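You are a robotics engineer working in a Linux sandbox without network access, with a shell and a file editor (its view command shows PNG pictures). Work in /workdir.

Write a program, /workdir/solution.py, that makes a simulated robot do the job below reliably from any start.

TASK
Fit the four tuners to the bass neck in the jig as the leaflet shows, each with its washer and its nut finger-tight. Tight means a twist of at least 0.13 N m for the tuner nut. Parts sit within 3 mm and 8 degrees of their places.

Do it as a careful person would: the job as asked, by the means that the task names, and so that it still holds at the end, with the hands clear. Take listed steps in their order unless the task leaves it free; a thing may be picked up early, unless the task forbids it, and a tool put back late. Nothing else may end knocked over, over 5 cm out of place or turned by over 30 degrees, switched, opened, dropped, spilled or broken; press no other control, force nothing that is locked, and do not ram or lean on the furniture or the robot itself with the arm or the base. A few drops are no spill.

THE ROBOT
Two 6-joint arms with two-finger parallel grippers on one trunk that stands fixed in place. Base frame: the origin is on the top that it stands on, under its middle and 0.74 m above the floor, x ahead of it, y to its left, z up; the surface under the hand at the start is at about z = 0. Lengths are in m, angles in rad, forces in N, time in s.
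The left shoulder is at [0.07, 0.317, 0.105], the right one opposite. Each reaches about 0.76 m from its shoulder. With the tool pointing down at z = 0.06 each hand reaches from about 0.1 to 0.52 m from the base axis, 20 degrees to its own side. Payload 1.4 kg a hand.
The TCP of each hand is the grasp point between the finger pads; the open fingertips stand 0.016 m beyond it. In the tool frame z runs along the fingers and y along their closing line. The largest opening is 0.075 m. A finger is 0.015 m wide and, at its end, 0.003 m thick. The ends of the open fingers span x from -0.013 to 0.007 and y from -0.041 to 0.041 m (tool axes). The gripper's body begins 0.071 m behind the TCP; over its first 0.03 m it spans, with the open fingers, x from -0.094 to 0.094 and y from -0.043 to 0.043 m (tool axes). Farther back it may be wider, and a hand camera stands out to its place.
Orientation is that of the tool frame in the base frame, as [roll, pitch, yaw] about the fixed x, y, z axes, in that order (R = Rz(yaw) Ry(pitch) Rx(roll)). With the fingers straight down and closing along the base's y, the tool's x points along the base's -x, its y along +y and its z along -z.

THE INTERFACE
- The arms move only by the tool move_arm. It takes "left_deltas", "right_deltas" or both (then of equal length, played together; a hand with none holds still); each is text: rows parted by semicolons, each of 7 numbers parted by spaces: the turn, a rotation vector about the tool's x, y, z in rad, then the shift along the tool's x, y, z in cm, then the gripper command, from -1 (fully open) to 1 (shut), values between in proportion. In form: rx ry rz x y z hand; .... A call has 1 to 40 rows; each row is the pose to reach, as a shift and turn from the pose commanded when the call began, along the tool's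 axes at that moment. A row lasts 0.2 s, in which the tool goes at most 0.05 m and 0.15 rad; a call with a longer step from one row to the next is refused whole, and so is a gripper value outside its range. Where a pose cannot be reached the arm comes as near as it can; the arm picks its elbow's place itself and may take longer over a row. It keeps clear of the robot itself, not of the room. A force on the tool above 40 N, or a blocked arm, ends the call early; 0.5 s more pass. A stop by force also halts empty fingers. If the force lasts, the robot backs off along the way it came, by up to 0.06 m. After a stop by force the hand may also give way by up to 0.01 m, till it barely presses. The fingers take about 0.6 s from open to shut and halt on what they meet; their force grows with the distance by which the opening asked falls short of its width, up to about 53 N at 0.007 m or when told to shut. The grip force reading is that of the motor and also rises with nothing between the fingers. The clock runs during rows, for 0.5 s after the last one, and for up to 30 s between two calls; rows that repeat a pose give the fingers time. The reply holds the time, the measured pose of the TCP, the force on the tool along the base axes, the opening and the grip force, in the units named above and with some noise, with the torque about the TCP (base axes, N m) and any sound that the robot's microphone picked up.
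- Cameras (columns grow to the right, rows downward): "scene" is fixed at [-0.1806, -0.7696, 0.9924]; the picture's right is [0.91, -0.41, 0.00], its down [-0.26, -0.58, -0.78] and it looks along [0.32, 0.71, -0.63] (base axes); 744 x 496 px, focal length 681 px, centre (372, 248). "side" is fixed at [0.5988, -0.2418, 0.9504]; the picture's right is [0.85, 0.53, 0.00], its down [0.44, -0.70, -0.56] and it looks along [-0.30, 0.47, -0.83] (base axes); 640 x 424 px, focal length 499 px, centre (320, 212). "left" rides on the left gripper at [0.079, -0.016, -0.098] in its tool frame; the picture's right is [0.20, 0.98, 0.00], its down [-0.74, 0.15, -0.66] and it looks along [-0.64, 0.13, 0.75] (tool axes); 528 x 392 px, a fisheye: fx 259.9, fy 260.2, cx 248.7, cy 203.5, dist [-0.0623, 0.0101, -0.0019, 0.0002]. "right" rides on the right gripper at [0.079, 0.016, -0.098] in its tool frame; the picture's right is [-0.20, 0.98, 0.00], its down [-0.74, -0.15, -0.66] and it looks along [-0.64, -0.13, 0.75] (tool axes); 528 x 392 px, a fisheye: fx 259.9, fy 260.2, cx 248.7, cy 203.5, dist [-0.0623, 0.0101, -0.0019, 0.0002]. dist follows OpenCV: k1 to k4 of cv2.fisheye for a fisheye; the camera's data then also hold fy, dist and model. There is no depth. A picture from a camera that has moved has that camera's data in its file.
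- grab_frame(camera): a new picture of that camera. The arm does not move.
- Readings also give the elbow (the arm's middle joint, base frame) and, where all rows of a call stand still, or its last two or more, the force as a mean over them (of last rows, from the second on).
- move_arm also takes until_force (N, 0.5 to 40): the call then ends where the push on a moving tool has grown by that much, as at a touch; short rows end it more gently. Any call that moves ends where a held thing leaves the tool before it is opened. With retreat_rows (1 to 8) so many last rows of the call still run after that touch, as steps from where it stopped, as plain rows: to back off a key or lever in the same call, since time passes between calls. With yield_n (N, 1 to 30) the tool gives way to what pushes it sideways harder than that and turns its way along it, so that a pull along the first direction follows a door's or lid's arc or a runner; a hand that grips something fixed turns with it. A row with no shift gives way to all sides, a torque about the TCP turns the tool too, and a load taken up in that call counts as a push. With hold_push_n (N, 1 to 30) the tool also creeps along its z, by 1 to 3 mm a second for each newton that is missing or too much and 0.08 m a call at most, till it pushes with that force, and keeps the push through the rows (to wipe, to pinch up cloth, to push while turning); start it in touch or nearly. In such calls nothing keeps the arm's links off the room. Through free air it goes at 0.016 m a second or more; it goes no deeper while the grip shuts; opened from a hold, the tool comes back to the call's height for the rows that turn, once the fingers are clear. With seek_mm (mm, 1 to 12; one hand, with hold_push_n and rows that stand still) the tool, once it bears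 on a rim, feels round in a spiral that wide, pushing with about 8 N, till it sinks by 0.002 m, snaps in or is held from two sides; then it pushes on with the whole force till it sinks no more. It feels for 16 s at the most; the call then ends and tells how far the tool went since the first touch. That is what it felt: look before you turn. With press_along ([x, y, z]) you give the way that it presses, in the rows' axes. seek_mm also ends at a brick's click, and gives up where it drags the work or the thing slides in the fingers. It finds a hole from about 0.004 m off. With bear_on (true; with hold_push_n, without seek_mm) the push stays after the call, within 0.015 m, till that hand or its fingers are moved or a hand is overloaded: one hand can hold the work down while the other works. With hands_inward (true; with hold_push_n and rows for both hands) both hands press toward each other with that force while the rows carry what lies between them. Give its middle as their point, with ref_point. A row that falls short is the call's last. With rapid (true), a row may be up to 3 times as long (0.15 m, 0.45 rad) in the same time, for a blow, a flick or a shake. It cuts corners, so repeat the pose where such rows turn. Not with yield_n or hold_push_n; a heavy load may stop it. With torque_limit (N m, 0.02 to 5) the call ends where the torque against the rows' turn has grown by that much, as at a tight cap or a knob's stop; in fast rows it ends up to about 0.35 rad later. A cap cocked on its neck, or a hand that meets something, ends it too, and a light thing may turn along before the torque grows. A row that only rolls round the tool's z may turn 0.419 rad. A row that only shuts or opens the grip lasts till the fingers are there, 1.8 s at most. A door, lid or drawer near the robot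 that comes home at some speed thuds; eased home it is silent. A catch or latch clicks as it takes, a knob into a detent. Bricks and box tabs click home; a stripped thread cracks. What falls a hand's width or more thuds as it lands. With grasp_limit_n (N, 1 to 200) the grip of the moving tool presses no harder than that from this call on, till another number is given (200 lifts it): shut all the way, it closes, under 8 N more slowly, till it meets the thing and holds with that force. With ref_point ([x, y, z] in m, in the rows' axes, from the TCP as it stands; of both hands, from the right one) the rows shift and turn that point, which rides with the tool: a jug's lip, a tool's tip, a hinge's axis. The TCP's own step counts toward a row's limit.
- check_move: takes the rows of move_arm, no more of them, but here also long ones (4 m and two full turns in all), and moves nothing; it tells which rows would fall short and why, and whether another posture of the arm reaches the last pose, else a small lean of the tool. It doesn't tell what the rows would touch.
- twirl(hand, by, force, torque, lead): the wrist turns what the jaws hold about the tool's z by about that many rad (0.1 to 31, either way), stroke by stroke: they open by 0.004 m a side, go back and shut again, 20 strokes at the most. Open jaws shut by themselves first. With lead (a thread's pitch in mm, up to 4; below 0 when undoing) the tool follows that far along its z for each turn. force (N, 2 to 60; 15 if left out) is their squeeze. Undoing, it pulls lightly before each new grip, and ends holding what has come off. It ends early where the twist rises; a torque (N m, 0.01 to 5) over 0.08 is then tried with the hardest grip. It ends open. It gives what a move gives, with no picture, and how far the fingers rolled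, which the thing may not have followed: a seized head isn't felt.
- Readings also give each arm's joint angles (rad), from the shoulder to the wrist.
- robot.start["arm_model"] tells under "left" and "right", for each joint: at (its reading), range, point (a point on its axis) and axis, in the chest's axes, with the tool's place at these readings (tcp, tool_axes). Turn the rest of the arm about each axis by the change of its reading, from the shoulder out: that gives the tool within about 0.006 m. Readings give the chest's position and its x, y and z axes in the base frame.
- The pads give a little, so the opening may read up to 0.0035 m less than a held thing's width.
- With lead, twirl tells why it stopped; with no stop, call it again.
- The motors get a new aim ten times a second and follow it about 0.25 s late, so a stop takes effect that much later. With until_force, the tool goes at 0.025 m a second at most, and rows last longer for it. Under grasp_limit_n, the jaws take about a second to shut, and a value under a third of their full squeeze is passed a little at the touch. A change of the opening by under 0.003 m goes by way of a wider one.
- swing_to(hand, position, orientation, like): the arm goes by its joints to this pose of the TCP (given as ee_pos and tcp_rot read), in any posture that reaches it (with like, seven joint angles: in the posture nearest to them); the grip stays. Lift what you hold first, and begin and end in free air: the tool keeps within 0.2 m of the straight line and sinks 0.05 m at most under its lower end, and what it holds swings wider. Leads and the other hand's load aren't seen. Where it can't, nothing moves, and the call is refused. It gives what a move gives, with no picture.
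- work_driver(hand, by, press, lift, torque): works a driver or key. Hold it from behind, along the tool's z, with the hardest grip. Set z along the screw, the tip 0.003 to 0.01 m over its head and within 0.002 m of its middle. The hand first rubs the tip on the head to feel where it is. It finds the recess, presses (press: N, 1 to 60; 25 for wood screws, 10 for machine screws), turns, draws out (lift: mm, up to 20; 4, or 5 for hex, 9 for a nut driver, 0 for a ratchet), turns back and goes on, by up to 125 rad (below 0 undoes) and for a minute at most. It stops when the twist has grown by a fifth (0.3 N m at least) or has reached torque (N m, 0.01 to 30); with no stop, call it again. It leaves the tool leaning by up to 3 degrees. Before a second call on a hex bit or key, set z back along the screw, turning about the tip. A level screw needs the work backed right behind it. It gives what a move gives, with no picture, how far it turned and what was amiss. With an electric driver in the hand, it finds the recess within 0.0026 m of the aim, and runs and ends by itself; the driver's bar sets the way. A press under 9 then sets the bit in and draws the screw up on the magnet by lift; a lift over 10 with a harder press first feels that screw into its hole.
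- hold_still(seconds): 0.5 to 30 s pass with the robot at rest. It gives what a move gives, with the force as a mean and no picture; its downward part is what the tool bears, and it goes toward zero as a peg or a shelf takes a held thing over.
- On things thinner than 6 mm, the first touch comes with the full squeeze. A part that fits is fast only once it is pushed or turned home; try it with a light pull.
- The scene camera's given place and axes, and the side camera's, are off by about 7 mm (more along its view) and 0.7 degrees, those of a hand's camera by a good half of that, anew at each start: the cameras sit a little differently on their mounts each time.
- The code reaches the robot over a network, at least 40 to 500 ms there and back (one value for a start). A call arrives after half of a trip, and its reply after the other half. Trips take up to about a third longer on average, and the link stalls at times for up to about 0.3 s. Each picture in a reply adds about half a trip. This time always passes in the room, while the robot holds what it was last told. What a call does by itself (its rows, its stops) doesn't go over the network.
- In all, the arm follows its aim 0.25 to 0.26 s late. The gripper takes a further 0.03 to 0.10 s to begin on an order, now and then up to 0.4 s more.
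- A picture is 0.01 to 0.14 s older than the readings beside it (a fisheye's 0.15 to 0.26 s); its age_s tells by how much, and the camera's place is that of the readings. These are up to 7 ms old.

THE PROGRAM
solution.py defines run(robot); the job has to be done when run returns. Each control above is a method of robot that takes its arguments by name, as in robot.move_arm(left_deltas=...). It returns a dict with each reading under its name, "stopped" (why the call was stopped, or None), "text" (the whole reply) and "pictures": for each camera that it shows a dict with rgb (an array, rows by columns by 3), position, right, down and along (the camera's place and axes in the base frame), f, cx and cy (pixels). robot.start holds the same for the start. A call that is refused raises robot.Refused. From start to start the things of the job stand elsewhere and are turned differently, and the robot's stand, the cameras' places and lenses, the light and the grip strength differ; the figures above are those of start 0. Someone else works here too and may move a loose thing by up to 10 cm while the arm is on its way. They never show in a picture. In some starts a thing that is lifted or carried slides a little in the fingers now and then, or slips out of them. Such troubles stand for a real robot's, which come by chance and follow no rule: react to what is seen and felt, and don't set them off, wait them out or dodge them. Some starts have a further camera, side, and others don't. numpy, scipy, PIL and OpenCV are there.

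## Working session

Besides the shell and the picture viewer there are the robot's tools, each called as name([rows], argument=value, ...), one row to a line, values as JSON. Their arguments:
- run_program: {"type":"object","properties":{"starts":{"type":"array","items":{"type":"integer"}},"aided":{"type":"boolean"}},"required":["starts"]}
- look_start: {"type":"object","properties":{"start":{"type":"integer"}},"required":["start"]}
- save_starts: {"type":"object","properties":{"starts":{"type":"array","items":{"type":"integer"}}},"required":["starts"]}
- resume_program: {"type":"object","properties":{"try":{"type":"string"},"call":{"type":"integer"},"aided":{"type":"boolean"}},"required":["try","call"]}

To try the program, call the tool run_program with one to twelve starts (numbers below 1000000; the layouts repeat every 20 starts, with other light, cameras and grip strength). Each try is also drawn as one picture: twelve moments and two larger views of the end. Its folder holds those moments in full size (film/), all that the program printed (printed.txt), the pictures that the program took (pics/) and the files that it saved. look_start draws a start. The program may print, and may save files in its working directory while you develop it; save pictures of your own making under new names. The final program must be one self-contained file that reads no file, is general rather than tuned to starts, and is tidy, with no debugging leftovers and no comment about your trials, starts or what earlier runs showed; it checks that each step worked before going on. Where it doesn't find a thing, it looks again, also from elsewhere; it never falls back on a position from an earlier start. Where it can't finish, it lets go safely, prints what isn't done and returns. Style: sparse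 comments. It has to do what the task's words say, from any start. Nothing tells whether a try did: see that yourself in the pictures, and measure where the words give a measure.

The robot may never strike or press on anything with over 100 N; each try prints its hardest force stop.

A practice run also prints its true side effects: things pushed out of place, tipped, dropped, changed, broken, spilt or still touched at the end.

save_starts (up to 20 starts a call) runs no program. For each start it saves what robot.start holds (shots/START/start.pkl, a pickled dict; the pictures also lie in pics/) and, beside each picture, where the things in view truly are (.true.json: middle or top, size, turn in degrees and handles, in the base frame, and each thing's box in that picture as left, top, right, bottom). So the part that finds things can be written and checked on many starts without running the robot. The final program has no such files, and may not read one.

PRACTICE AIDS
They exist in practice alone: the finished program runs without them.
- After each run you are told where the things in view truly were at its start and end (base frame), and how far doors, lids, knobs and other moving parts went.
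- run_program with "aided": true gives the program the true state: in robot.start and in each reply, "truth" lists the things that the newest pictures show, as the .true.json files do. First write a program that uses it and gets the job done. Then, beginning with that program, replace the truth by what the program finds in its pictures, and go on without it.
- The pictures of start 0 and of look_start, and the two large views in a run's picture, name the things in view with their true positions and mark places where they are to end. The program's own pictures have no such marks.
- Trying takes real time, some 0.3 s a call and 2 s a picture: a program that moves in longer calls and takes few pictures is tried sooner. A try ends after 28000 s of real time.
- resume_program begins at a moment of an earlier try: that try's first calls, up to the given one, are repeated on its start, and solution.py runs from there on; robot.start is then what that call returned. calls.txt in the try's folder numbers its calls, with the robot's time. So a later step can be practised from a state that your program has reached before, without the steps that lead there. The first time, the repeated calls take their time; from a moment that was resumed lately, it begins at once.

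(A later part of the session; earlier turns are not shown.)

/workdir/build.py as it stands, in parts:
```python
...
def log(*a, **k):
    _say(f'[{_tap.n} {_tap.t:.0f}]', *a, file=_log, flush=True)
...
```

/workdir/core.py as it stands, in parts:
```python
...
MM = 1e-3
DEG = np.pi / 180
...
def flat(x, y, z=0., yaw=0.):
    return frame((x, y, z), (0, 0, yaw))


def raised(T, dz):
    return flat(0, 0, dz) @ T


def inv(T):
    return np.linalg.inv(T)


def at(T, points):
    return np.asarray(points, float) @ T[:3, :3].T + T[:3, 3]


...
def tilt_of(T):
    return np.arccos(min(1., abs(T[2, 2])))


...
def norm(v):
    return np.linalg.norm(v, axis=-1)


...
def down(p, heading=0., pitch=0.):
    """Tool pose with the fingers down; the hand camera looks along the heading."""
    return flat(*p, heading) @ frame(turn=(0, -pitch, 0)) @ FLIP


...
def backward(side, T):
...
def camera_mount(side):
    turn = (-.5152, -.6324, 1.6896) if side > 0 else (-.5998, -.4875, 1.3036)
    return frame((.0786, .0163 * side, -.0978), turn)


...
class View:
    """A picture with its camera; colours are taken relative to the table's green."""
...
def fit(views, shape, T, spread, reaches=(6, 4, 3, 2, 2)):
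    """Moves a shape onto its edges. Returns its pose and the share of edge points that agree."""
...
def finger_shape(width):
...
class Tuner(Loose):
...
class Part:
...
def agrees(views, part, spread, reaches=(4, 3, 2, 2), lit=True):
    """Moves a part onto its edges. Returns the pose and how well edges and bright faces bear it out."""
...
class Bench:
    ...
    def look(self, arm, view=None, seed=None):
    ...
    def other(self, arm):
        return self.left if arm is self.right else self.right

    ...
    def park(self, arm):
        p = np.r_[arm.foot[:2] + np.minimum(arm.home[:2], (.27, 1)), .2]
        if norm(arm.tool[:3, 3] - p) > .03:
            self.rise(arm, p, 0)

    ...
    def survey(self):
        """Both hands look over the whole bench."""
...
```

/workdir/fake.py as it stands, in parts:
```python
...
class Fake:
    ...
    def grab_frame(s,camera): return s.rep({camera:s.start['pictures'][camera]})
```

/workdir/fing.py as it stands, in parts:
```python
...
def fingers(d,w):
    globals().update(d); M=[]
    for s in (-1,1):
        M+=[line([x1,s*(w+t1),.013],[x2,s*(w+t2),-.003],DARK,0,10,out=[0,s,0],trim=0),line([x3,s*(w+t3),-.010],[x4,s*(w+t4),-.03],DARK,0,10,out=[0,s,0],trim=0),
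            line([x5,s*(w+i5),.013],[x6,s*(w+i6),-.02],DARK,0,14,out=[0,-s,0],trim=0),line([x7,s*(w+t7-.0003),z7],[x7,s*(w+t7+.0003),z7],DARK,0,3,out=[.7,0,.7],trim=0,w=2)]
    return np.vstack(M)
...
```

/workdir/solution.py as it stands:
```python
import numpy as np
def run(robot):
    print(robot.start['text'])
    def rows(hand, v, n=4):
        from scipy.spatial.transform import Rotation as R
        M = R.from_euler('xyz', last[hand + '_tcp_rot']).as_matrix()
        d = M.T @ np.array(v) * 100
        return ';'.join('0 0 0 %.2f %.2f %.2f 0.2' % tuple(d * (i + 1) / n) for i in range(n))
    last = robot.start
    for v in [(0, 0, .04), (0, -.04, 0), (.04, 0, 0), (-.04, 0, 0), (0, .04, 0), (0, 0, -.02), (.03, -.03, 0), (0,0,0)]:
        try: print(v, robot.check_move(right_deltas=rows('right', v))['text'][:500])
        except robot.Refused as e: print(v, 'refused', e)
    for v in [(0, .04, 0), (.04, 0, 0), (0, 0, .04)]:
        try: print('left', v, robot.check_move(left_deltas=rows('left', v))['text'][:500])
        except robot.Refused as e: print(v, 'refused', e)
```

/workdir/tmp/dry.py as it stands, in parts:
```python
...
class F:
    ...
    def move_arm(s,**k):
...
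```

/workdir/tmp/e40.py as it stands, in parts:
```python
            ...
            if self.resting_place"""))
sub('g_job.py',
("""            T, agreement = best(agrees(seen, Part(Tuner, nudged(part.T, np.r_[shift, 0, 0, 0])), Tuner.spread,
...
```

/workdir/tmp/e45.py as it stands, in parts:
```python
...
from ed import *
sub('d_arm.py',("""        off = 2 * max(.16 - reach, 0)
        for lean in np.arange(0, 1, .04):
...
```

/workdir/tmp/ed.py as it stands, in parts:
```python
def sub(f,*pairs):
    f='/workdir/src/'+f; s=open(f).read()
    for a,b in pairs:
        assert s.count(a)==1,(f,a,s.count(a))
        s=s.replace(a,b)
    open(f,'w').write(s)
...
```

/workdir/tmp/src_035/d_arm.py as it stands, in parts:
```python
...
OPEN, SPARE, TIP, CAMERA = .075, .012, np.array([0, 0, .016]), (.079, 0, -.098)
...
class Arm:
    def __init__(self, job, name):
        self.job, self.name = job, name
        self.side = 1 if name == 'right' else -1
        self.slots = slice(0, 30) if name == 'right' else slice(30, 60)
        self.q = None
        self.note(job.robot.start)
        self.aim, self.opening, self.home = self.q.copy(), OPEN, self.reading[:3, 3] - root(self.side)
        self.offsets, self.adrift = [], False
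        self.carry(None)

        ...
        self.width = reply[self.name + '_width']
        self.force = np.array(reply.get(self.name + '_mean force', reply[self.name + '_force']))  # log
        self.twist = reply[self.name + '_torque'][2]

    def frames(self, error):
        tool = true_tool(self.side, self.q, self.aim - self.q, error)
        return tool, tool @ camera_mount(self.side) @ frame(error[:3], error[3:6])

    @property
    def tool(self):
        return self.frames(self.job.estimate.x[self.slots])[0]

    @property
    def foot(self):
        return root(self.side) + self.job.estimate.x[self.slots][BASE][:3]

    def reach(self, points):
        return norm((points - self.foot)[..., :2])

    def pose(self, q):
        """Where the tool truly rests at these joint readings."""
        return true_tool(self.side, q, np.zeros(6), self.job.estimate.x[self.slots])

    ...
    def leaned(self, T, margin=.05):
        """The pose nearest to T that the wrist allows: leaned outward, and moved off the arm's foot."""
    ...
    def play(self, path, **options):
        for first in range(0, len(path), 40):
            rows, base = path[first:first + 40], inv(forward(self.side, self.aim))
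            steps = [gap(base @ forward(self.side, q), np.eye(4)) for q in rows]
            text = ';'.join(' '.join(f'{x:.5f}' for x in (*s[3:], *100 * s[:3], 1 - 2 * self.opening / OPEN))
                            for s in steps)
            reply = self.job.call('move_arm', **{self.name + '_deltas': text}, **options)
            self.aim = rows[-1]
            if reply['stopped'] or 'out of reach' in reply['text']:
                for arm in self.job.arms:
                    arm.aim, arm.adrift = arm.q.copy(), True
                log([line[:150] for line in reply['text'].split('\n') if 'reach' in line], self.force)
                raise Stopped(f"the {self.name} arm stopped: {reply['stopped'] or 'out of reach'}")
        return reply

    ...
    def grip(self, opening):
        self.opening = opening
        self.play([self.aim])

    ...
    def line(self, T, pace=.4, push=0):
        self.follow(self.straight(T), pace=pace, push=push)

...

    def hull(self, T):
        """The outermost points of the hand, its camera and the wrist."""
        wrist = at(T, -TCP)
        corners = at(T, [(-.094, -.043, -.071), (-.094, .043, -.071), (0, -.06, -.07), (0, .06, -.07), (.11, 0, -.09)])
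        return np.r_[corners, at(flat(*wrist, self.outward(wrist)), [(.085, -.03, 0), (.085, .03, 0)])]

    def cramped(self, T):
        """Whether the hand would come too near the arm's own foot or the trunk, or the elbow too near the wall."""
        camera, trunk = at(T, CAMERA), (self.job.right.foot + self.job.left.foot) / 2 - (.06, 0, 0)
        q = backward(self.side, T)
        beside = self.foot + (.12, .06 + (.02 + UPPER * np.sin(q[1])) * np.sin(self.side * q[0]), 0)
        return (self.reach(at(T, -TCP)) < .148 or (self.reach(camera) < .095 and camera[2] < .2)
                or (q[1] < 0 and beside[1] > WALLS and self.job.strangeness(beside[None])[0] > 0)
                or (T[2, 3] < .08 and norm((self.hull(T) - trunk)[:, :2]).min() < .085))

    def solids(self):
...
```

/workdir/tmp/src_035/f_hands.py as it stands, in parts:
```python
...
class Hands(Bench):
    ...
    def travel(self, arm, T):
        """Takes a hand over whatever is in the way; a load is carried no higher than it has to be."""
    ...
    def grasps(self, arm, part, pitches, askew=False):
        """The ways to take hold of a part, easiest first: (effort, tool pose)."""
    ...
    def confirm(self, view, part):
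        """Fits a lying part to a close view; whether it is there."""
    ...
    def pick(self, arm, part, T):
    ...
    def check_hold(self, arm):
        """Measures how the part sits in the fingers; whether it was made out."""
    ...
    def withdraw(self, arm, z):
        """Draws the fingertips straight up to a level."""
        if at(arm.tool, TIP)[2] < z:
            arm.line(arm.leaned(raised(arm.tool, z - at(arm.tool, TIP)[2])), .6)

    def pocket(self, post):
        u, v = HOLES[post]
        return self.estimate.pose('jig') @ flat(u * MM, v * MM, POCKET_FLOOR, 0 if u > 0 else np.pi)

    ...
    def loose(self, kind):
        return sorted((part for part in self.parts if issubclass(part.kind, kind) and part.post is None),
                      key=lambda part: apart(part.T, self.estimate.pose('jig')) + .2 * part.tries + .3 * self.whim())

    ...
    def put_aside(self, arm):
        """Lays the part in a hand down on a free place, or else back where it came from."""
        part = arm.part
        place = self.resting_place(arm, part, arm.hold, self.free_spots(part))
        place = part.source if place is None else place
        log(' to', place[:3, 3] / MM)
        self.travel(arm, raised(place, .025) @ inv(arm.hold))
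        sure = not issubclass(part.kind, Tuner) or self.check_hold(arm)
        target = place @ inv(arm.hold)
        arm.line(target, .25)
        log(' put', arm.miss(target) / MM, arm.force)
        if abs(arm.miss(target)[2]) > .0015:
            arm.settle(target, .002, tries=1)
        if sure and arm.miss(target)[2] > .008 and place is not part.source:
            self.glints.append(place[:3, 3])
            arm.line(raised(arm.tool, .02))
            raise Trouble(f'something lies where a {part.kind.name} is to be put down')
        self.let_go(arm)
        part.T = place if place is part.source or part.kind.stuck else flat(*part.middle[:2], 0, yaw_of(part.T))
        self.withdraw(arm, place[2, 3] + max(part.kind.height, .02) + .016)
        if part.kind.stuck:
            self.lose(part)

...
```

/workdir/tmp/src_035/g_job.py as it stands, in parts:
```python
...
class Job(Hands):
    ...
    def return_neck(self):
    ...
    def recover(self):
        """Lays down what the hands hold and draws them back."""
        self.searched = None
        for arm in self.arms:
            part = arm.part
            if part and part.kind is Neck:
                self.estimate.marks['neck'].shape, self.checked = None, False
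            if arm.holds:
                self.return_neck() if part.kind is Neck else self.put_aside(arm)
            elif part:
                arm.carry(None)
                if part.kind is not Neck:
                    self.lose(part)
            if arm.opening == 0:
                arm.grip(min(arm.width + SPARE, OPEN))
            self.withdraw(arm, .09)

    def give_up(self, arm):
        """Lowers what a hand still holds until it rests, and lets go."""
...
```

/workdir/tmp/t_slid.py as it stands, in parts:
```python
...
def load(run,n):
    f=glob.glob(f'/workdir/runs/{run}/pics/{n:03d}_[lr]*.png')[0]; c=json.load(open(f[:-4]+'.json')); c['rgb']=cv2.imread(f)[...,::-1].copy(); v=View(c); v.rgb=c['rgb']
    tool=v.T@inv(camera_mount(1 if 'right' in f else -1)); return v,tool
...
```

View /workdir/v/a.png

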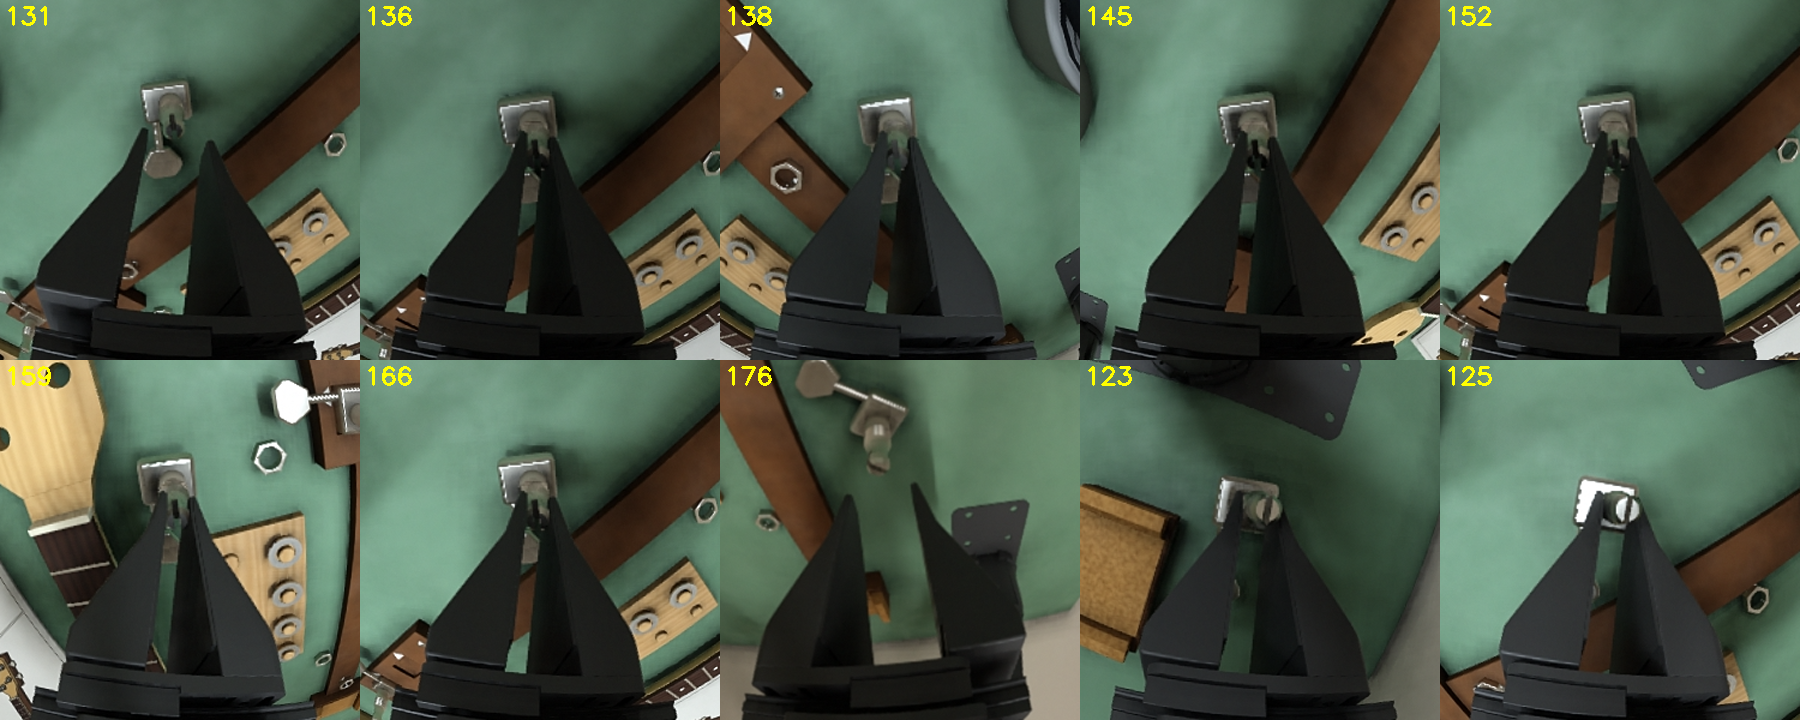

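resume_program(try="035_start110", call=211)

```text
start 110: the program ran to its end; ended at 500 s after 11 calls; force stops 0; side effects: none; picture: runs/036_start110/film.png
truly, at the start (base frame, m): bass neck middle [0.421, 0.026, 0.016], turned -92.0 degrees; bass tuner middle [0.345, 0.431, 0.027], turned 99.0 degrees; tuner washer middle [0.288, 0.125, 0.016], turned 90.0 degrees; bass tuner middle [0.308, 0.329, 0.027], turned -89.0 degrees; tuner washer middle [0.288, 0.085, 0.016], turned 90.0 degrees; bass tuner middle [0.169, 0.358, 0.027], turned -79.0 degrees; tuner washer middle [0.288, 0.045, 0.016], turned 90.0 degrees; bass tuner middle [0.315, 0.187, 0.027], turned -90.0 degrees; tuner washer middle [0.288, 0.005, 0.016], turned 90.0 degrees; tuner nut middle [0.288, -0.06, 0.004], turned 91.0 degrees; tuner nut middle [0.242, 0.177, 0.004], turned -164.0 degrees; tuner nut middle [0.202, 0.248, 0.014], turned 19.0 degrees; tuner nut middle [0.205, -0.018, 0.014], turned 12.0 degrees; scrap tray middle [0.342, -0.345, 0.016], turned -90.0 degrees; blown tube middle [0.197, -0.355, 0.052], turned -90.0 degrees; thumb nut middle [0.247, -0.454, 0.067], turned -90.0 degrees
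truly, at the end (base frame, m): bass neck middle [0.421, 0.026, 0.016], turned -92.0 degrees; bass tuner middle [0.163, -0.098, 0.039], turned 90.0 degrees; tuner washer middle [0.288, 0.125, 0.016], turned 90.0 degrees; bass tuner middle [0.163, -0.156, 0.039], turned 90.0 degrees; tuner washer middle [0.288, 0.085, 0.016], turned 90.0 degrees; bass tuner middle [0.251, -0.146, 0.039], turned -90.0 degrees; tuner washer middle [0.288, 0.045, 0.016], turned 90.0 degrees; bass tuner middle [0.251, -0.089, 0.039], turned -92.0 degrees; tuner washer middle [0.288, 0.005, 0.016], turned 90.0 degrees; tuner nut middle [0.337, -0.131, 0.004], turned 72.0 degrees; tuner nut middle [0.318, -0.203, 0.004], turned -148.0 degrees; tuner nut middle [0.202, 0.248, 0.014], turned 19.0 degrees; tuner nut middle [0.294, -0.044, 0.004], turned 11.0 degrees; peg board middle [0.307, 0.065, 0.01], turned -90.0 degrees; bass neck leaflet middle [0.591, 0.06, 0.133], turned -90.0 degrees
time_s: 497.6
left_ee_pos: [0.3361, 0.3057, 0.2011]
left_tcp_rot: [-3.138, 0.148, -3.098]
left_force: [0.3, 0.6, 0.3]
left_torque: [-0.03, -0.03, 0.0]
left_width: 0.0257
left_grip_force: 0.0
left_joint angles: [-0.024, 0.091, 0.0, 1.408, 1.492, 1.569, 0.019]
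left_elbow: [0.1018, 0.2999, 0.3665]
right_ee_pos: [0.2195, 0.2188, 0.1057]
right_tcp_rot: [3.1, 0.523, -2.342]
right_force: [-0.3, -4.2, -1.1]
right_torque: [0.04, 0.01, 0.0]
right_width: 0.0308
right_grip_force: 0.0
right_joint angles: [1.3, 0.862, 0.0, 0.709, 1.084, 1.775, 0.438]
right_elbow: [0.12, -0.0884, 0.2763]
right hand out of reach, approached as far as the arm can: row 1 (row 1: the arm would meet the other arm; short by 0.003 m and 0.035 rad)
right joints allow a turn about the tool's z of: [1.571, 0.0]
chest position: [0.0, 0.0001, 0.1051]
chest axes: [[1.0, 0.0, 0.0], [0.0, 1.0, 0.0], [0.0, 0.0, 1.0]]
(0, 0, 0.04) right hand would fall short: row 1, 2, 3, 4 (row 1: the arm would meet the other arm; short by 0.01 m and 0.0 rad; no clear posture reaches the last pose from here; it does with the tool turned by [0.157, 0.157, 0.122] rad about the base axes)
(0, -0.04, 0) every row is in reach
(0.04, 0, 0) right hand would fall short: row 1, 2, 3, 4 (row 1: the arm would meet the other arm; short by 0.01 m and 0.0 rad; no clear posture reaches the last pose from here; it does with the tool turned by [0.157, 0.157, 0.122] rad about the base axes)
(-0.04, 0, 0) every row is in reach
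(0, 0.04, 0) right hand would fall short: row 1, 2, 3, 4 (row 1: the arm would meet the other arm; short by 0.011 m and 0.0 rad; no clear posture reaches the last pose from here; it does with the tool turned by [0.244, -0.017, 0.087] rad about the base axes)
(0, 0, -0.02) every row is in reach
(0.03, -0.03, 0) every row is in reach
(0, 0, 0) every row is in reach
left (0, 0.04, 0) every row is in reach
left (0.04, 0, 0) every row is in reach
left (0, 0, 0.04) left hand would fall short: row 2, 3, 4 (row 2: joint 4 at its end (1 is at the shoulder); short by 0.01 m and 0.0 rad; no clear posture reaches the last pose from here; it does with the tool turned by [-0.175, -0.192, -0.035] rad about the base axes)
```

```bash
cd /workdir; export OMP_NUM_THREADS=1 OPENBLAS_NUM_THREADS=1; cp tmp/solution_035.py solution.py; grep -h "out of reach\|would meet" runs/0[12]*/log.txt runs/03*/log.txt | cut -c1-220 | sort | uniq | head -20; echo; for r in runs/0*_start{10,30,50,70,90}; do [ -f $r/log.txt ] && { echo $r; grep "shift Nut\|rake \|Trouble" $r/log.txt | cut -c1-110; }; done; echo; grep -h " hold .* \(8\|9\|10\)\.[0-9]$" runs/0[123]*/log.txt | cut -c1-100 | head -50; python - <<'E'
import pickle,glob,numpy as np
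np.set_printoptions(precision=3,suppress=True)
seen=set()
for f in sorted(glob.glob('/workdir/shots/*/start.pkl')):
    n=int(f.split('/')[-2])%20
    if n in seen: continue
    seen.add(n); s=pickle.load(open(f,'rb')); print(n,np.array(s['left_ee_pos']),np.array(s['right_ee_pos']))
E
```

```text
[1023 2722] Trouble: the right arm stopped: out of reach.
[103 211] Trouble: the left arm stopped: out of reach.
[108 220] Trouble: the left arm stopped: out of reach.
[113 229] Trouble: the left arm stopped: out of reach.
[118 238] Trouble: the left arm stopped: out of reach.
[123 247] Trouble: the left arm stopped: out of reach.
[126 278] Trouble: a place is out of reach.
[127 279] Trouble: a place is out of reach.
[128 256] Trouble: the left arm stopped: out of reach.
[131 280] Trouble: the left arm stopped: out of reach.
[133 264] Trouble: the left arm stopped: out of reach.
[136 288] Trouble: the left arm stopped: out of reach.
[138 274] Trouble: the left arm stopped: out of reach.
[141 297] Trouble: the left arm stopped: out of reach.
[143 283] Trouble: the left arm stopped: out of reach.
[1433 3053] Trouble: the left arm stopped: out of reach.
[1437 3061] Trouble: the left arm stopped: out of reach.
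[1441 3069] Trouble: the left arm stopped: out of reach.
[1445 3077] Trouble: the left arm stopped: out of reach.
[146 306] Trouble: the left arm stopped: out of reach.

runs/008_start10
runs/019_start30
[127 267] Trouble: no tuner can be picked up.
[129 271] Trouble: no tuner can be picked up.
[130 273] Trouble: no tuner can be picked up.
[131 275] Trouble: no tuner can be picked up.
[132 277] Trouble: no tuner can be picked up.
[133 280] Trouble: no tuner can be picked up.
[134 283] Trouble: no tuner can be picked up.
[135 286] Trouble: no tuner can be picked up.
[136 288] Trouble: no tuner can be picked up.
[137 291] Trouble: no tuner can be picked up.
[138 294] Trouble: no tuner can be picked up.
[139 296] Trouble: no tuner can be picked up.
[140 299] Trouble: no tuner can be picked up.
[141 301] Trouble: no tuner can be picked up.
[142 303] Trouble: no tuner can be picked up.
[143 305] Trouble: no tuner can be picked up.
[144 307] Trouble: no tuner can be picked up.
[145 310] Trouble: no tuner can be picked up.
[146 312] Trouble: no tuner can be picked up.
[147 314] Trouble: no tuner can be picked up.
runs/021_start50
[95 207] Trouble: a place is out of reach.
[126 278] Trouble: a place is out of reach.
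[127 279] Trouble: a place is out of reach.
[128 283] Trouble: a tuner cannot be got at.
[156 332] Trouble: the left arm stopped: stopped in row 6 (left hand): the arm was blocked; the commanded pose
[159 338] Trouble: the left arm stopped: stopped in row 4 (left hand): the arm was blocked; the commanded pose
[162 344] Trouble: the left arm stopped: stopped in row 4 (left hand): the arm was blocked; the commanded pose
[163 345] Trouble: a tuner cannot be got at.
[193 393] Trouble: a place is out of reach.
[194 396] Trouble: a place is out of reach.
[195 400] Trouble: a place is out of reach.
[196 404] Trouble: a tuner cannot be got at.
[224 448] Trouble: a place is out of reach.
[225 452] Trouble: a place is out of reach.
[226 455] Trouble: a place is out of reach.
[227 459] Trouble: a tuner cannot be got at.
[255 505] Trouble: a place is out of reach.
[256 509] Trouble: a place is out of reach.
[257 513] Trouble: a place is out of reach.
runs/022_start50
[34 338] Trouble: no tuner can be picked up.
[69 404] Trouble: no tuner can be picked up.
runs/032_start90
[165 367] shift Nut right 0.01 [278.7 -72.5  -0. ] 0
[179 397] shift Nut right 0.02 [197.1 -28.2  10. ] 0
[192 426] shift Nut left 0.36 [241. 166.  -0.] 0
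[205 455] shift Nut left 0.39 [203.9 238.9  10. ] 0
[355 783] shift Nut left 0.37 [140.3 -19.6   0. ] 0

[73 151]  hold 0.97 [ 0.8  0.5 20.4  0.1 -1.3 -2.2] 9.6
[75 157]  hold 0.85 [ 0.4  1.1  0.   0.6 -1.2 -0. ] 9.6
[150 317]  hold 0.28 [-0.   2.1  0.1  1.3 -0.5  0.2] 9.5
[152 321]  hold 0.56 [-0.3  2.   4.4  1.  -0.4 -2.2] 9.6
[179 378]  hold 0.0 [-0.3  0.2 -0.1 -0.4  0.3  1.5] 9.1
[182 384]  hold 0.14 [-0.3  0.1 14.6 -0.4  0.4  2.2] 9.0
[39 65]  hold 0.84 [-0.6  0.7 23.9 -0.  -1.  -0.9] 9.9
[41 70]  hold 0.8 [-0.   1.2  0.   0.9 -0.1 -0.8] 9.9
[41 67]  hold 0.73 [ 1.5  1.2 33.   0.   1.2  1.6] 9.5
[52 89]  hold 0.8 [-2.1 -0.1 13.9 -1.2  1.7 -0.4] 9.6
[54 95]  hold 0.85 [-0.4  0.4 -0.2  1.  -0.6  0.3] 9.6
[39 70]  hold 0.86 [ 0.8  0.3 20.5 -0.2 -0.7 -2.4] 9.7
[41 75]  hold 0.92 [-0.1  1.4 -0.   0.6 -1.  -0.8] 9.7
[130 305]  hold 0.86 [-1.  -2.6  0.1 -1.1  0.9  1. ] 9.9
[132 310]  hold 0.84 [ 0.   0.  -0.   0.2  0.6  0.2] 9.9
[122 305]  hold 0.73 [-0.9  0.4 14.4 -1.5  0.6  4.3] 9.8
[130 324]  hold 0.84 [-0.2  0.3  0.  -0.5  1.2  0.5] 9.8
[140 351]  hold 0.83 [ 0.  -0.   0.   0.2  1.1  0.1] 9.8
[148 371]  hold 0.84 [-0.3  0.3  0.1 -0.   1.3  0.5] 9.8
[129 332]  hold 0.78 [ 1.3  0.4 20.4 -0.1 -0.6  5.8] 9.4
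[131 338]  hold 0.84 [ 0.8  0.2 -0.   1.4 -1.9  0.7] 9.4
0 [0.16  0.54  0.118] [ 0.398 -0.295  0.131]
1 [0.398 0.295 0.112] [ 0.399 -0.295  0.119]
10 [0.397 0.295 0.116] [ 0.394 -0.295  0.123]
11 [0.397 0.296 0.113] [ 0.397 -0.296  0.119]
12 [0.397 0.295 0.113] [ 0.398 -0.295  0.119]
13 [0.397 0.295 0.113] [ 0.398 -0.295  0.119]
14 [0.397 0.296 0.113] [ 0.397 -0.296  0.119]
15 [0.397 0.296 0.115] [ 0.395 -0.295  0.121]
16 [0.398 0.295 0.103] [ 0.398 -0.296  0.126]
17 [0.392 0.295 0.113] [ 0.399 -0.295  0.119]
18 [0.397 0.295 0.112] [ 0.397 -0.295  0.119]
19 [0.397 0.296 0.112] [ 0.397 -0.296  0.119]
2 [0.396 0.295 0.113] [ 0.397 -0.296  0.119]
3 [0.397 0.295 0.113] [ 0.398 -0.295  0.119]
4 [0.397 0.295 0.113] [ 0.397 -0.296  0.119]
5 [0.398 0.295 0.112] [ 0.397 -0.296  0.119]
6 [0.397 0.295 0.112] [ 0.398 -0.295  0.119]
7 [0.397 0.295 0.113] [ 0.398 -0.296  0.119]
8 [0.398 0.295 0.112] [ 0.399 -0.296  0.119]
9 [0.398 0.295 0.107] [ 0.397 -0.295  0.119]
```

```bash
cd /workdir; export OMP_NUM_THREADS=1 OPENBLAS_NUM_THREADS=1; cat > tmp/t_slid2.py <<'E'
import sys,glob,json,time; sys.path.insert(0,'/workdir')
from rp import *
from core import *
def load(run,n):
    f=glob.glob(f'/workdir/runs/{run}/pics/{n:03d}_[lr]*.png')[0]; c=json.load(open(f[:-4]+'.json')); c['rgb']=cv2.imread(f)[...,::-1].copy(); v=View(c); v.rgb=c['rgb']
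    tool=v.T@inv(camera_mount(1 if 'right' in f else -1)); return v,tool
run='035_start110'
for n in (83,88,90,123,125,136,138,145,152,159,166):
    v,tool=load(run,n)
    ws=np.arange(.006,.016,.001); fs=[fit([v],finger_shape(w),tool,(.003,.003,.005,.005,.005,.005),(6,4,3,2,1.5,1)) for w in ws]
    print(n,'tool',tool[:3,3]/MM,'tilt',round(tilt_of(tool)/DEG),'width',ws[np.argmax([f[1] for f in fs])]/MM,[round(f[1],2) for f in fs])
E
python tmp/t_slid2.py
```

```text
83 tool [289.3 335.3  85.8] tilt 2 width 12.0 [0.11, 0.1, 0.1, 0.11, 0.14, 0.16, 0.66, 0.65, 0.64, 0.64]
88 tool [287.8 337.   53.7] tilt 2 width 6.0 [0.42, 0.42, 0.4, 0.39, 0.33, 0.24, 0.35, 0.26, 0.22, 0.25]
90 tool [132.9  78.6  64.3] tilt 3 width 14.0 [0.44, 0.46, 0.31, 0.27, 0.33, 0.3, 0.27, 0.36, 0.56, 0.53]
123 tool [152.6 365.6  49.5] tilt 33 width 15.0 [0.47, 0.53, 0.25, 0.24, 0.28, 0.36, 0.3, 0.33, 0.42, 0.58]
125 tool [129.6  99.1  61.5] tilt 33 width 7.0 [0.41, 0.5, 0.47, 0.45, 0.19, 0.22, 0.22, 0.21, 0.15, 0.5]
136 tool [125.5 101.3  56.4] tilt 8 width 15.0 [0.47, 0.52, 0.11, 0.24, 0.23, 0.3, 0.31, 0.41, 0.54, 0.54]
138 tool [130.2 -16.1  68.1] tilt 11 width 15.0 [0.21, 0.24, 0.12, 0.34, 0.24, 0.42, 0.49, 0.6, 0.6, 0.61]
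145 tool [135.3  35.6  71.8] tilt 8 width 13.0 [0.2, 0.25, 0.27, 0.24, 0.49, 0.48, 0.55, 0.67, 0.64, 0.63]
152 tool [126.8  97.   69.7] tilt 8 width 14.0 [0.5, 0.28, 0.23, 0.29, 0.26, 0.33, 0.24, 0.57, 0.6, 0.58]
159 tool [345.8 -71.9  78.8] tilt 12 width 14.0 [0.18, 0.21, 0.21, 0.26, 0.29, 0.36, 0.58, 0.65, 0.67, 0.67]
166 tool [129.9  97.6  69.9] tilt 9 width 14.0 [0.49, 0.22, 0.21, 0.18, 0.3, 0.29, 0.4, 0.31, 0.59, 0.58]
```

```bash
cd /workdir; python - <<'E'
import glob,os
fs=sorted(glob.glob('/workdir/runs/035_start110/pics/*_[lr]*.png'),key=lambda f:int(os.path.basename(f).split('_')[0]))[2:]
g=[l.split()[0] for l in open('/workdir/runs/035_start110/calls.txt') if 'grab' in l]
print([(os.path.basename(f)[:-4],n) for f,n in zip(fs,g)][22:38])
E
sed -n 100,125p runs/035_start110/calls.txt | paste - - - -; for s in 104 108; do ls runs/03[35]_start$s/calls.txt; grep -n swing runs/03[35]_start$s/calls.txt | head -20 | paste - - - -; done; grep -h "would meet" runs/*/log.txt | sed 's/^\[[0-9 ]*\]//' | cut -c1-170 | sort | uniq -c | sort -rn | head
```

```text
[('090_left', '70'), ('098_right', '76'), ('104_right', '81'), ('106_right', '83'), ('119_left', '93'), ('123_left', '97'), ('125_left', '99'), ('131_left', '104'), ('136_left', '108'), ('138_left', '110'), ('145_left', '116'), ('152_left', '122'), ('159_left', '128'), ('166_left', '134'), ('176_right', '143'), ('180_right', '147')]
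100 228.4 s move_arm	101 229.6 s move_arm	102 231.5 s move_arm	103 238.4 s move_arm
104 238.6 s grab_frame	105 241.3 s move_arm	106 242.4 s move_arm	107 244.2 s move_arm
108 244.4 s grab_frame	109 249.4 s move_arm	110 249.7 s grab_frame	111 251.6 s move_arm
112 255.4 s move_arm	113 257.3 s move_arm	114 258.3 s swing_to	115 263.7 s move_arm
116 263.9 s grab_frame	117 266.1 s move_arm	118 269.9 s move_arm	119 271.8 s move_arm
120 272.8 s swing_to	121 275.4 s move_arm	122 275.6 s grab_frame	123 277.8 s move_arm
124 281.5 s move_arm	125 283.4 s move_arm		
runs/033_start104/calls.txt
118:118 254.2 s swing_to	191:191 429.6 s swing_to	209:209 460.3 s swing_to	254:254 547.1 s swing_to
385:385 911.2 s swing_to	565:565 1280.3 s swing_to	626:626 1512.1 s swing_to	684:684 1724.9 s swing_to
runs/035_start108/calls.txt
184:184 431.2 s swing_to	232:232 534.3 s swing_to	364:364 930.6 s swing_to	423:423 1163.4 s swing_to
481:481 1393.5 s swing_to	483:483 1398.2 s swing_to	552:552 1655.2 s swing_to	563:563 1672.8 s swing_to
      1  ["left hand out of reach, approached as far as the arm can: row 21 (row 21: the arm would meet the robot's body; short by 0.008 m and 0.035 rad)"] [ 0.5 -2.   0.9]
      1  ["left hand out of reach, approached as far as the arm can: row 20 (row 20: the arm would meet the robot's body; short by 0.003 m and 0.017 rad)"] [1.5 0.7 0.2]
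```

```bash
cd /workdir; cat > solution.py <<'E'
import numpy as np
from scipy.spatial.transform import Rotation as R
def run(robot):
    last = robot.start
    def rows(hand, v, n=4, g=.2):
        M = R.from_euler('xyz', last[hand + '_tcp_rot']).as_matrix()
        d = M.T @ np.array(v) * 100
        return ';'.join('0 0 0 %.2f %.2f %.2f %.2f' % (*(d * (i + 1) / n), g) for i in range(n))
    if last['time_s'] < 400:
        print('\n'.join(l for l in last['text'].split('\n') if l.startswith('left')))
        for c in ('left', 'scene'): robot.grab_frame(camera=c)
        return
    last = robot.move_arm(left_deltas=rows('left', (.065, 0, 0)))
    print(last['left_ee_pos'])
    for v in [(0, 0, .04), (0, 0, .1), (.04, 0, 0), (0, .03, 0), (0, .06, 0), (-.02, .03, .03)]:
        print(v, robot.check_move(right_deltas=rows('right', v, 6))['text'][:120])
E
```

```text
(no output)
```

resume_program(try="035_start110", call=211)

```text
start 110: the program ran to its end; ended at 501 s after 7 calls; force stops 0; side effects: none; picture: runs/037_start110/film.png
truly, at the start (base frame, m): bass neck middle [0.421, 0.026, 0.016], turned -92.0 degrees; bass tuner middle [0.345, 0.431, 0.027], turned 99.0 degrees; tuner washer middle [0.288, 0.125, 0.016], turned 90.0 degrees; bass tuner middle [0.308, 0.329, 0.027], turned -89.0 degrees; tuner washer middle [0.288, 0.085, 0.016], turned 90.0 degrees; bass tuner middle [0.169, 0.358, 0.027], turned -79.0 degrees; tuner washer middle [0.288, 0.045, 0.016], turned 90.0 degrees; bass tuner middle [0.315, 0.187, 0.027], turned -90.0 degrees; tuner washer middle [0.288, 0.005, 0.016], turned 90.0 degrees; tuner nut middle [0.288, -0.06, 0.004], turned 91.0 degrees; tuner nut middle [0.242, 0.177, 0.004], turned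 -164.0 degrees; tuner nut middle [0.202, 0.248, 0.014], turned 19.0 degrees; tuner nut middle [0.205, -0.018, 0.014], turned 12.0 degrees; scrap tray middle [0.342, -0.345, 0.016], turned -90.0 degrees; blown tube middle [0.197, -0.355, 0.052], turned -90.0 degrees; thumb nut middle [0.247, -0.454, 0.067], turned -90.0 degrees
truly, at the end (base frame, m): bass neck middle [0.421, 0.026, 0.016], turned -92.0 degrees; bass tuner middle [0.163, -0.098, 0.039], turned 90.0 degrees; tuner washer middle [0.288, 0.125, 0.016], turned 90.0 degrees; bass tuner middle [0.163, -0.156, 0.039], turned 90.0 degrees; tuner washer middle [0.288, 0.085, 0.016], turned 90.0 degrees; bass tuner middle [0.251, -0.146, 0.039], turned -90.0 degrees; tuner washer middle [0.288, 0.045, 0.016], turned 90.0 degrees; bass tuner middle [0.251, -0.089, 0.039], turned -92.0 degrees; tuner washer middle [0.288, 0.005, 0.016], turned 90.0 degrees; tuner nut middle [0.337, -0.131, 0.004], turned 72.0 degrees; tuner nut middle [0.318, -0.203, 0.004], turned -148.0 degrees; tuner nut middle [0.202, 0.248, 0.014], turned 19.0 degrees; tuner nut middle [0.294, -0.044, 0.004], turned 11.0 degrees; peg board middle [0.307, 0.065, 0.01], turned -90.0 degrees; bass neck leaflet middle [0.591, 0.06, 0.133], turned -90.0 degrees
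[0.3904, 0.3059, 0.2051]
(0, 0, 0.04) right hand would fall short: row 2, 3, 4, 5, 6 (row 2: the arm would meet the other arm; short by 0.008 m and 0.0 rad; n
(0, 0, 0.1) right hand would fall short: row 1, 2, 3, 4, 5, 6 (row 1: the arm would meet the other arm; short by 0.012 m and 0.0 rad
(0.04, 0, 0) every row is in reach
(0, 0.03, 0) right hand would fall short: row 1, 2, 3, 4, 5, 6 (row 1: the arm would meet the other arm; short by 0.003 m and 0.0 rad
(0, 0.06, 0) right hand would fall short: row 1, 2, 3, 4, 5, 6 (row 1: the arm would meet the other arm; short by 0.008 m and 0.0 rad
(-0.02, 0.03, 0.03) right hand would fall short: row 1, 2, 3, 4, 5, 6 (row 1: the arm would meet the other arm; short by 0.006 m and 0.0 rad
```

resume_program(try="035_start110", call=111)

```text
start 110: the program ran to its end; ended at 252 s after 2 calls; force stops 0; side effects: bass tuner2 is still touched; picture: runs/038_start110/film.png
truly, at the start (base frame, m): bass neck middle [0.421, 0.026, 0.016], turned -92.0 degrees; bass tuner middle [0.345, 0.431, 0.027], turned 99.0 degrees; tuner washer middle [0.288, 0.125, 0.016], turned 90.0 degrees; bass tuner middle [0.308, 0.329, 0.027], turned -89.0 degrees; tuner washer middle [0.288, 0.085, 0.016], turned 90.0 degrees; bass tuner middle [0.169, 0.358, 0.027], turned -79.0 degrees; tuner washer middle [0.288, 0.045, 0.016], turned 90.0 degrees; bass tuner middle [0.315, 0.187, 0.027], turned -90.0 degrees; tuner washer middle [0.288, 0.005, 0.016], turned 90.0 degrees; tuner nut middle [0.288, -0.06, 0.004], turned 91.0 degrees; tuner nut middle [0.242, 0.177, 0.004], turned -164.0 degrees; tuner nut middle [0.202, 0.248, 0.014], turned 19.0 degrees; tuner nut middle [0.205, -0.018, 0.014], turned 12.0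 degrees; scrap tray middle [0.342, -0.345, 0.016], turned -90.0 degrees; blown tube middle [0.197, -0.355, 0.052], turned -90.0 degrees; thumb nut middle [0.247, -0.454, 0.067], turned -90.0 degrees
truly, at the end (base frame, m): bass neck middle [0.421, 0.026, 0.016], turned -92.0 degrees; bass tuner middle [0.345, 0.431, 0.027], turned 99.0 degrees; tuner washer middle [0.288, 0.125, 0.016], turned 90.0 degrees; bass tuner middle [0.163, -0.156, 0.039], turned 90.0 degrees; tuner washer middle [0.288, 0.085, 0.016], turned 90.0 degrees; bass tuner middle [0.15, 0.008, 0.026], turned -27.0 degrees; tuner washer middle [0.288, 0.045, 0.016], turned 90.0 degrees; bass tuner middle [0.251, -0.089, 0.039], turned -92.0 degrees; tuner washer middle [0.288, 0.005, 0.016], turned 90.0 degrees; tuner nut middle [0.288, -0.06, 0.004], turned 91.0 degrees; tuner nut middle [0.242, 0.177, 0.004], turned -164.0 degrees; tuner nut middle [0.202, 0.248, 0.014], turned 19.0 degrees; tuner nut middle [0.205, -0.018, 0.014], turned 12.0 degrees; peg board middle [0.307, 0.065, 0.01], turned -90.0 degrees; scrap tray middle [0.342, -0.345, 0.016], turned -90.0 degrees; blown tube middle [0.197, -0.355, 0.052], turned -90.0 degrees
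left_ee_pos: [0.1319, -0.0137, 0.0616]
left_tcp_rot: [-3.082, -0.234, -2.388]
left_force: [0.3, 0.7, 5.6]
left_torque: [0.19, -0.04, -0.05]
left_width: 0.0096
left_grip_force: 52.0
left_joint angles: [1.11, 0.047, 0.0, 2.098, 0.871, 1.365, 1.885]
left_elbow: [0.0718, 0.2699, 0.3675]
left joints allow a turn about the tool's z of: [4.189, 0.0]
```

```bash
cd /workdir; cp tmp/solution_035.py solution.py; ls runs/038_start110/pics
```

```text
141_left.json
141_left.png
142_scene.json
142_scene.png
```

```bash
cd /workdir; cmp solution.py tmp/solution_035.py && echo same; diff -r tmp/src_035 src && echo srcsame; sed -n 190,210p src/f_hands.py; grep -h -B3 " hold .* \(8\|9\|10\)\.[0-9]$" runs/0[123]*/log.txt | grep "hold\|grip" | cut -c1-100 | head -40
```

```text
same
srcsame

    def check_hold(self, arm):
        """Measures how the part sits in the fingers; whether it was made out."""
        view, part = self.look(arm), arm.part
        if not arm.holds:
            raise Trouble(f'a {part.kind.name} has slipped out')
        fits = [agrees([view], Part(part.kind, arm.tool @ flat(0, 0, slide) @ arm.hold),
                       (.0015, .0015, .002 if slide else .0007, .04, .04, .06), (6, 4, 3, 2, 2), False)
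                for slide in part.kind.slides]
        T, agreement = fits[0] if fits[0][1] > .6 else best(fits)
        log(' hold', round(agreement, 2), mm(gap(inv(arm.tool) @ T, arm.hold)), round(arm.width / MM, 1))
        if agreement > .45 and not issubclass(part.kind, FallenTuner):
            arm.hold = inv(arm.tool) @ T
        elif part.kind is Tuner and arm.width < .011 and at(inv(arm.hold), TIP)[2] < .03:
            arm.hold = flat(0, 0, .025) @ arm.hold  # only the thin end of its post is left between the fingers
        part.T = arm.tool @ arm.hold
        return agreement > .45

    def let_go(self, arm):
        part = arm.part
        arm.carry(None)
[71 150]  grip tuner 12.7 [0.2 0.1 1.3] [-0.4  0.8  2.4]
[73 151]  hold 0.97 [ 0.8  0.5 20.4  0.1 -1.3 -2.2] 9.6
[75 157]  hold 0.85 [ 0.4  1.1  0.   0.6 -1.2 -0. ] 9.6
[148 313]  hold 0.7 [-0.1 -0.3 -0.2  0.5 -1.   1.3] 12.7
[150 317]  hold 0.28 [-0.   2.1  0.1  1.3 -0.5  0.2] 9.5
[152 321]  hold 0.56 [-0.3  2.   4.4  1.  -0.4 -2.2] 9.6
[177 374]  hold 0.0 [-0.  -0.3  0.   0.  -0.1 -0.7] 12.4
[179 378]  hold 0.0 [-0.3  0.2 -0.1 -0.4  0.3  1.5] 9.1
[182 384]  hold 0.14 [-0.3  0.1 14.6 -0.4  0.4  2.2] 9.0
[37 63]  grip tuner 12.7 [ 0.5  0.3 -0.1] [-0.5  1.   2.3]
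[39 65]  hold 0.84 [-0.6  0.7 23.9 -0.  -1.  -0.9] 9.9
[41 70]  hold 0.8 [-0.   1.2  0.   0.9 -0.1 -0.8] 9.9
[39 63]  hold 0.8 [ 0.4 -0.2 -0.2  0.1 -0.2 -1.4] 12.5
[41 67]  hold 0.73 [ 1.5  1.2 33.   0.   1.2  1.6] 9.5
[50 87]  grip tuner 12.5 [-0.9  0.1  1.9] [0.5 1.1 0.5]
[52 89]  hold 0.8 [-2.1 -0.1 13.9 -1.2  1.7 -0.4] 9.6
[54 95]  hold 0.85 [-0.4  0.4 -0.2  1.  -0.6  0.3] 9.6
[37 69]  grip tuner 12.8 [2.1 0.8 0.5] [ 1.2 -0.5  2.8]
[39 70]  hold 0.86 [ 0.8  0.3 20.5 -0.2 -0.7 -2.4] 9.7
[41 75]  hold 0.92 [-0.1  1.4 -0.   0.6 -1.  -0.8] 9.7
[128 303]  grip tuner 12.6 [ 0.2 -0.9  1.8] [-0.4  0.2  1.7]
[130 305]  hold 0.86 [-1.  -2.6  0.1 -1.1  0.9  1. ] 9.9
[132 310]  hold 0.84 [ 0.   0.  -0.   0.2  0.6  0.2] 9.9
[120 300]  hold 0.92 [ 0.6 -0.3  0.  -0.5 -0.8 -0.5] 12.7
[122 305]  hold 0.73 [-0.9  0.4 14.4 -1.5  0.6  4.3] 9.8
[130 324]  hold 0.84 [-0.2  0.3  0.  -0.5  1.2  0.5] 9.8
[140 351]  hold 0.83 [ 0.  -0.   0.   0.2  1.1  0.1] 9.8
[148 371]  hold 0.84 [-0.3  0.3  0.1 -0.   1.3  0.5] 9.8
[127 330]  grip tuner 12.7 [ 0.2 -0.5  0.3] [-0.2 -0.3  0.7]
[129 332]  hold 0.78 [ 1.3  0.4 20.4 -0.1 -0.6  5.8] 9.4
[131 338]  hold 0.84 [ 0.8  0.2 -0.   1.4 -1.9  0.7] 9.4
```

```bash
cd /workdir; export OMP_NUM_THREADS=1 OPENBLAS_NUM_THREADS=1; python - <<'E'
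import sys; sys.path.insert(0,'tmp')
from ed import *
sub('d_arm.py',
("        self.offsets, self.adrift = [], False\n","        self.offsets, self.adrift, self.hemmed = [], False, False\n"),
("""            self.aim = rows[-1]
            if reply['stopped'] or 'out of reach' in reply['text']:
""","""            self.aim, self.hemmed = rows[-1], 'out of reach' in reply['text']
            if reply['stopped'] or self.hemmed:
"""),
("""    def hull(self, T):
""","""    @property
    def dangles(self):
        \"\"\"Whether a tuner has slid until only the thin end of its post is left between the fingers.\"\"\"
        return self.part.kind is Tuner and self.width < .011

    def hull(self, T):
"""),
("""        \"\"\"Whether the hand would come too near the arm's own foot or the trunk, or the elbow too near the wall.\"\"\"
        camera, trunk = at(T, CAMERA), (self.job.right.foot + self.job.left.foot) / 2 - (.06, 0, 0)
        q = backward(self.side, T)
""","""        \"\"\"Whether the hand would come too near the robot itself, or the elbow too near the wall.\"\"\"
        camera, hull, across, q = at(T, CAMERA), self.hull(T), self.job.other(self).foot, backward(self.side, T)
        trunk = (self.foot + across) / 2 - (.06, 0, 0)
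"""),
("""                or (T[2, 3] < .08 and norm((self.hull(T) - trunk)[:, :2]).min() < .085))
""","""                or (T[2, 3] < .08 and norm((hull - trunk)[:, :2]).min() < .085)
                or (self.side * (across[1] - hull[:, 1])).min() < .06)
"""))
sub('f_hands.py',
("""        fits = [agrees([view], Part(part.kind, arm.tool @ flat(0, 0, slide) @ arm.hold),
                       (.0015, .0015, .002 if slide else .0007, .04, .04, .06), (6, 4, 3, 2, 2), False)
                for slide in part.kind.slides]
""","""        slides, level = part.kind.slides, at(inv(arm.hold), TIP)[2]
        if arm.dangles and level < .033:
            arm.hold, slides = flat(0, 0, .043 - level) @ arm.hold, (0, -.008, -.004, .004, .008, .012)
        fits = [agrees([view], Part(part.kind, arm.tool @ flat(0, 0, slide) @ arm.hold),
                       (.0015, .0015, .002 if slide else .0007, .04, .04, .06), (6, 4, 3, 2, 2), False)
                for slide in slides]
"""),
("""        elif part.kind is Tuner and arm.width < .011 and at(inv(arm.hold), TIP)[2] < .03:
            arm.hold = flat(0, 0, .025) @ arm.hold  # only the thin end of its post is left between the fingers
""",""),
("        sure = not issubclass(part.kind, Tuner) or self.check_hold(arm)\n","        sure = not issubclass(part.kind, Tuner) or (self.check_hold(arm) and not arm.dangles)\n"),
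("""    def pocket(self, post):
""","""    def back_away(self, arm):
        \"\"\"Takes a hand that has come up against the robot itself toward the open room on its own side.\"\"\"
        if arm.hemmed:
            with suppress(Stopped):
                self.withdraw(arm, .09)
            way = (arm.foot + (.3, 0, 0) - arm.tool[:3, 3])[:2]
            arm.line(arm.leaned(flat(*way * .08 / max(norm(way), .08)) @ arm.tool))

    def pocket(self, post):
"""))
sub('g_job.py',
("""            part = arm.part
            if part and part.kind is Neck:
                self.estimate.marks['neck'].shape, self.checked = None, False
            if arm.holds:
                self.return_neck() if part.kind is Neck else self.put_aside(arm)
            elif part:
""","""            part = arm.part
            if part and part.kind is Neck:
                self.estimate.marks['neck'].shape, self.checked = None, False
            if arm.holds and part.kind is Neck:
                self.return_neck()
            elif arm.holds:
                self.back_away(arm)
                self.put_aside(arm)
            elif part:
"""),
("""                arm.grip(min(arm.width + SPARE, OPEN))
            self.withdraw(arm, .09)
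""","""                arm.grip(min(arm.width + SPARE, OPEN))
            self.back_away(arm)
            self.withdraw(arm, .09)
"""))
E
cat > tmp/hook_hem.py <<'E'

_work = Job.work
def work(self):
    import os
    self.survey()
    def attempt(name, fn):
        log('TEST', name)
        try: fn(); log('no trouble')
        except Trouble as t:
            log('hook trouble', t, [a.hemmed for a in self.arms], self.right.tool[:3, 3] / MM)
            for _ in range(5):
                try: self.recover(); log('recovered', self.right.tool[:3, 3] / MM); break
                except Trouble as t: log('recover trouble', t)
    def across():
        self.park(self.left); self.right.opening = .031
        T = down((.205, .24, .07), .8, .52); log('cramped', self.right.cramped(T))
        self.travel(self.right, T); log('arrived'); self.park(self.right)
    attempt('across', across)
    attempt('park', lambda: self.park(self.right))
    def dangle(n, drop):
        part = self.loose(Tuner)[n]
        e, arm, T = sorted(((e, arm, T) for arm in self.arms for e, T in self.grasps(arm, part, Tuner.pitches)[:1]), key=lambda o: o[0])[0]
        self.pick(arm, part, T)
        arm.line(part.source @ inv(arm.hold), .3); arm.grip(.025); arm.line(arm.tool @ flat(0, 0, -drop), .3); arm.grip(0)
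        arm.line(raised(arm.tool, .018)); log('staged slide', drop, arm.width / MM)
        self.check_hold(arm); log('level', at(inv(arm.hold), TIP)[2] / MM)
        self.put_aside(arm)
        self.confirm(self.look(arm), part)
    attempt('dangle', lambda: dangle(0, .018))
    attempt('dangle', lambda: dangle(1, .027))
    def loaded():
        part = self.loose(Nut)[0]; arm = self.right
        self.pick(arm, part, self.grasps(arm, part, range(-45, 46, 5), askew=True)[0][1])
        self.travel(arm, down((.2, .25, .13), .8, .52)); log('arrived'); self.park(arm)
    attempt('loaded', loaded)
    attempt('park', lambda: self.park(self.right))
Job.work = work
E
python build.py dev; cat tmp/hook_hem.py >> solution.py; python -c "
import ast;ast.parse(open('solution.py').read())"; grep -n "hemmed" src/*.py
```

```text
src/d_arm.py:35:        self.offsets, self.adrift, self.hemmed = [], False, False
src/d_arm.py:103:            self.aim, self.hemmed = rows[-1], 'out of reach' in reply['text']
src/d_arm.py:104:            if reply['stopped'] or self.hemmed:
src/f_hands.py:222:        if arm.hemmed:
```

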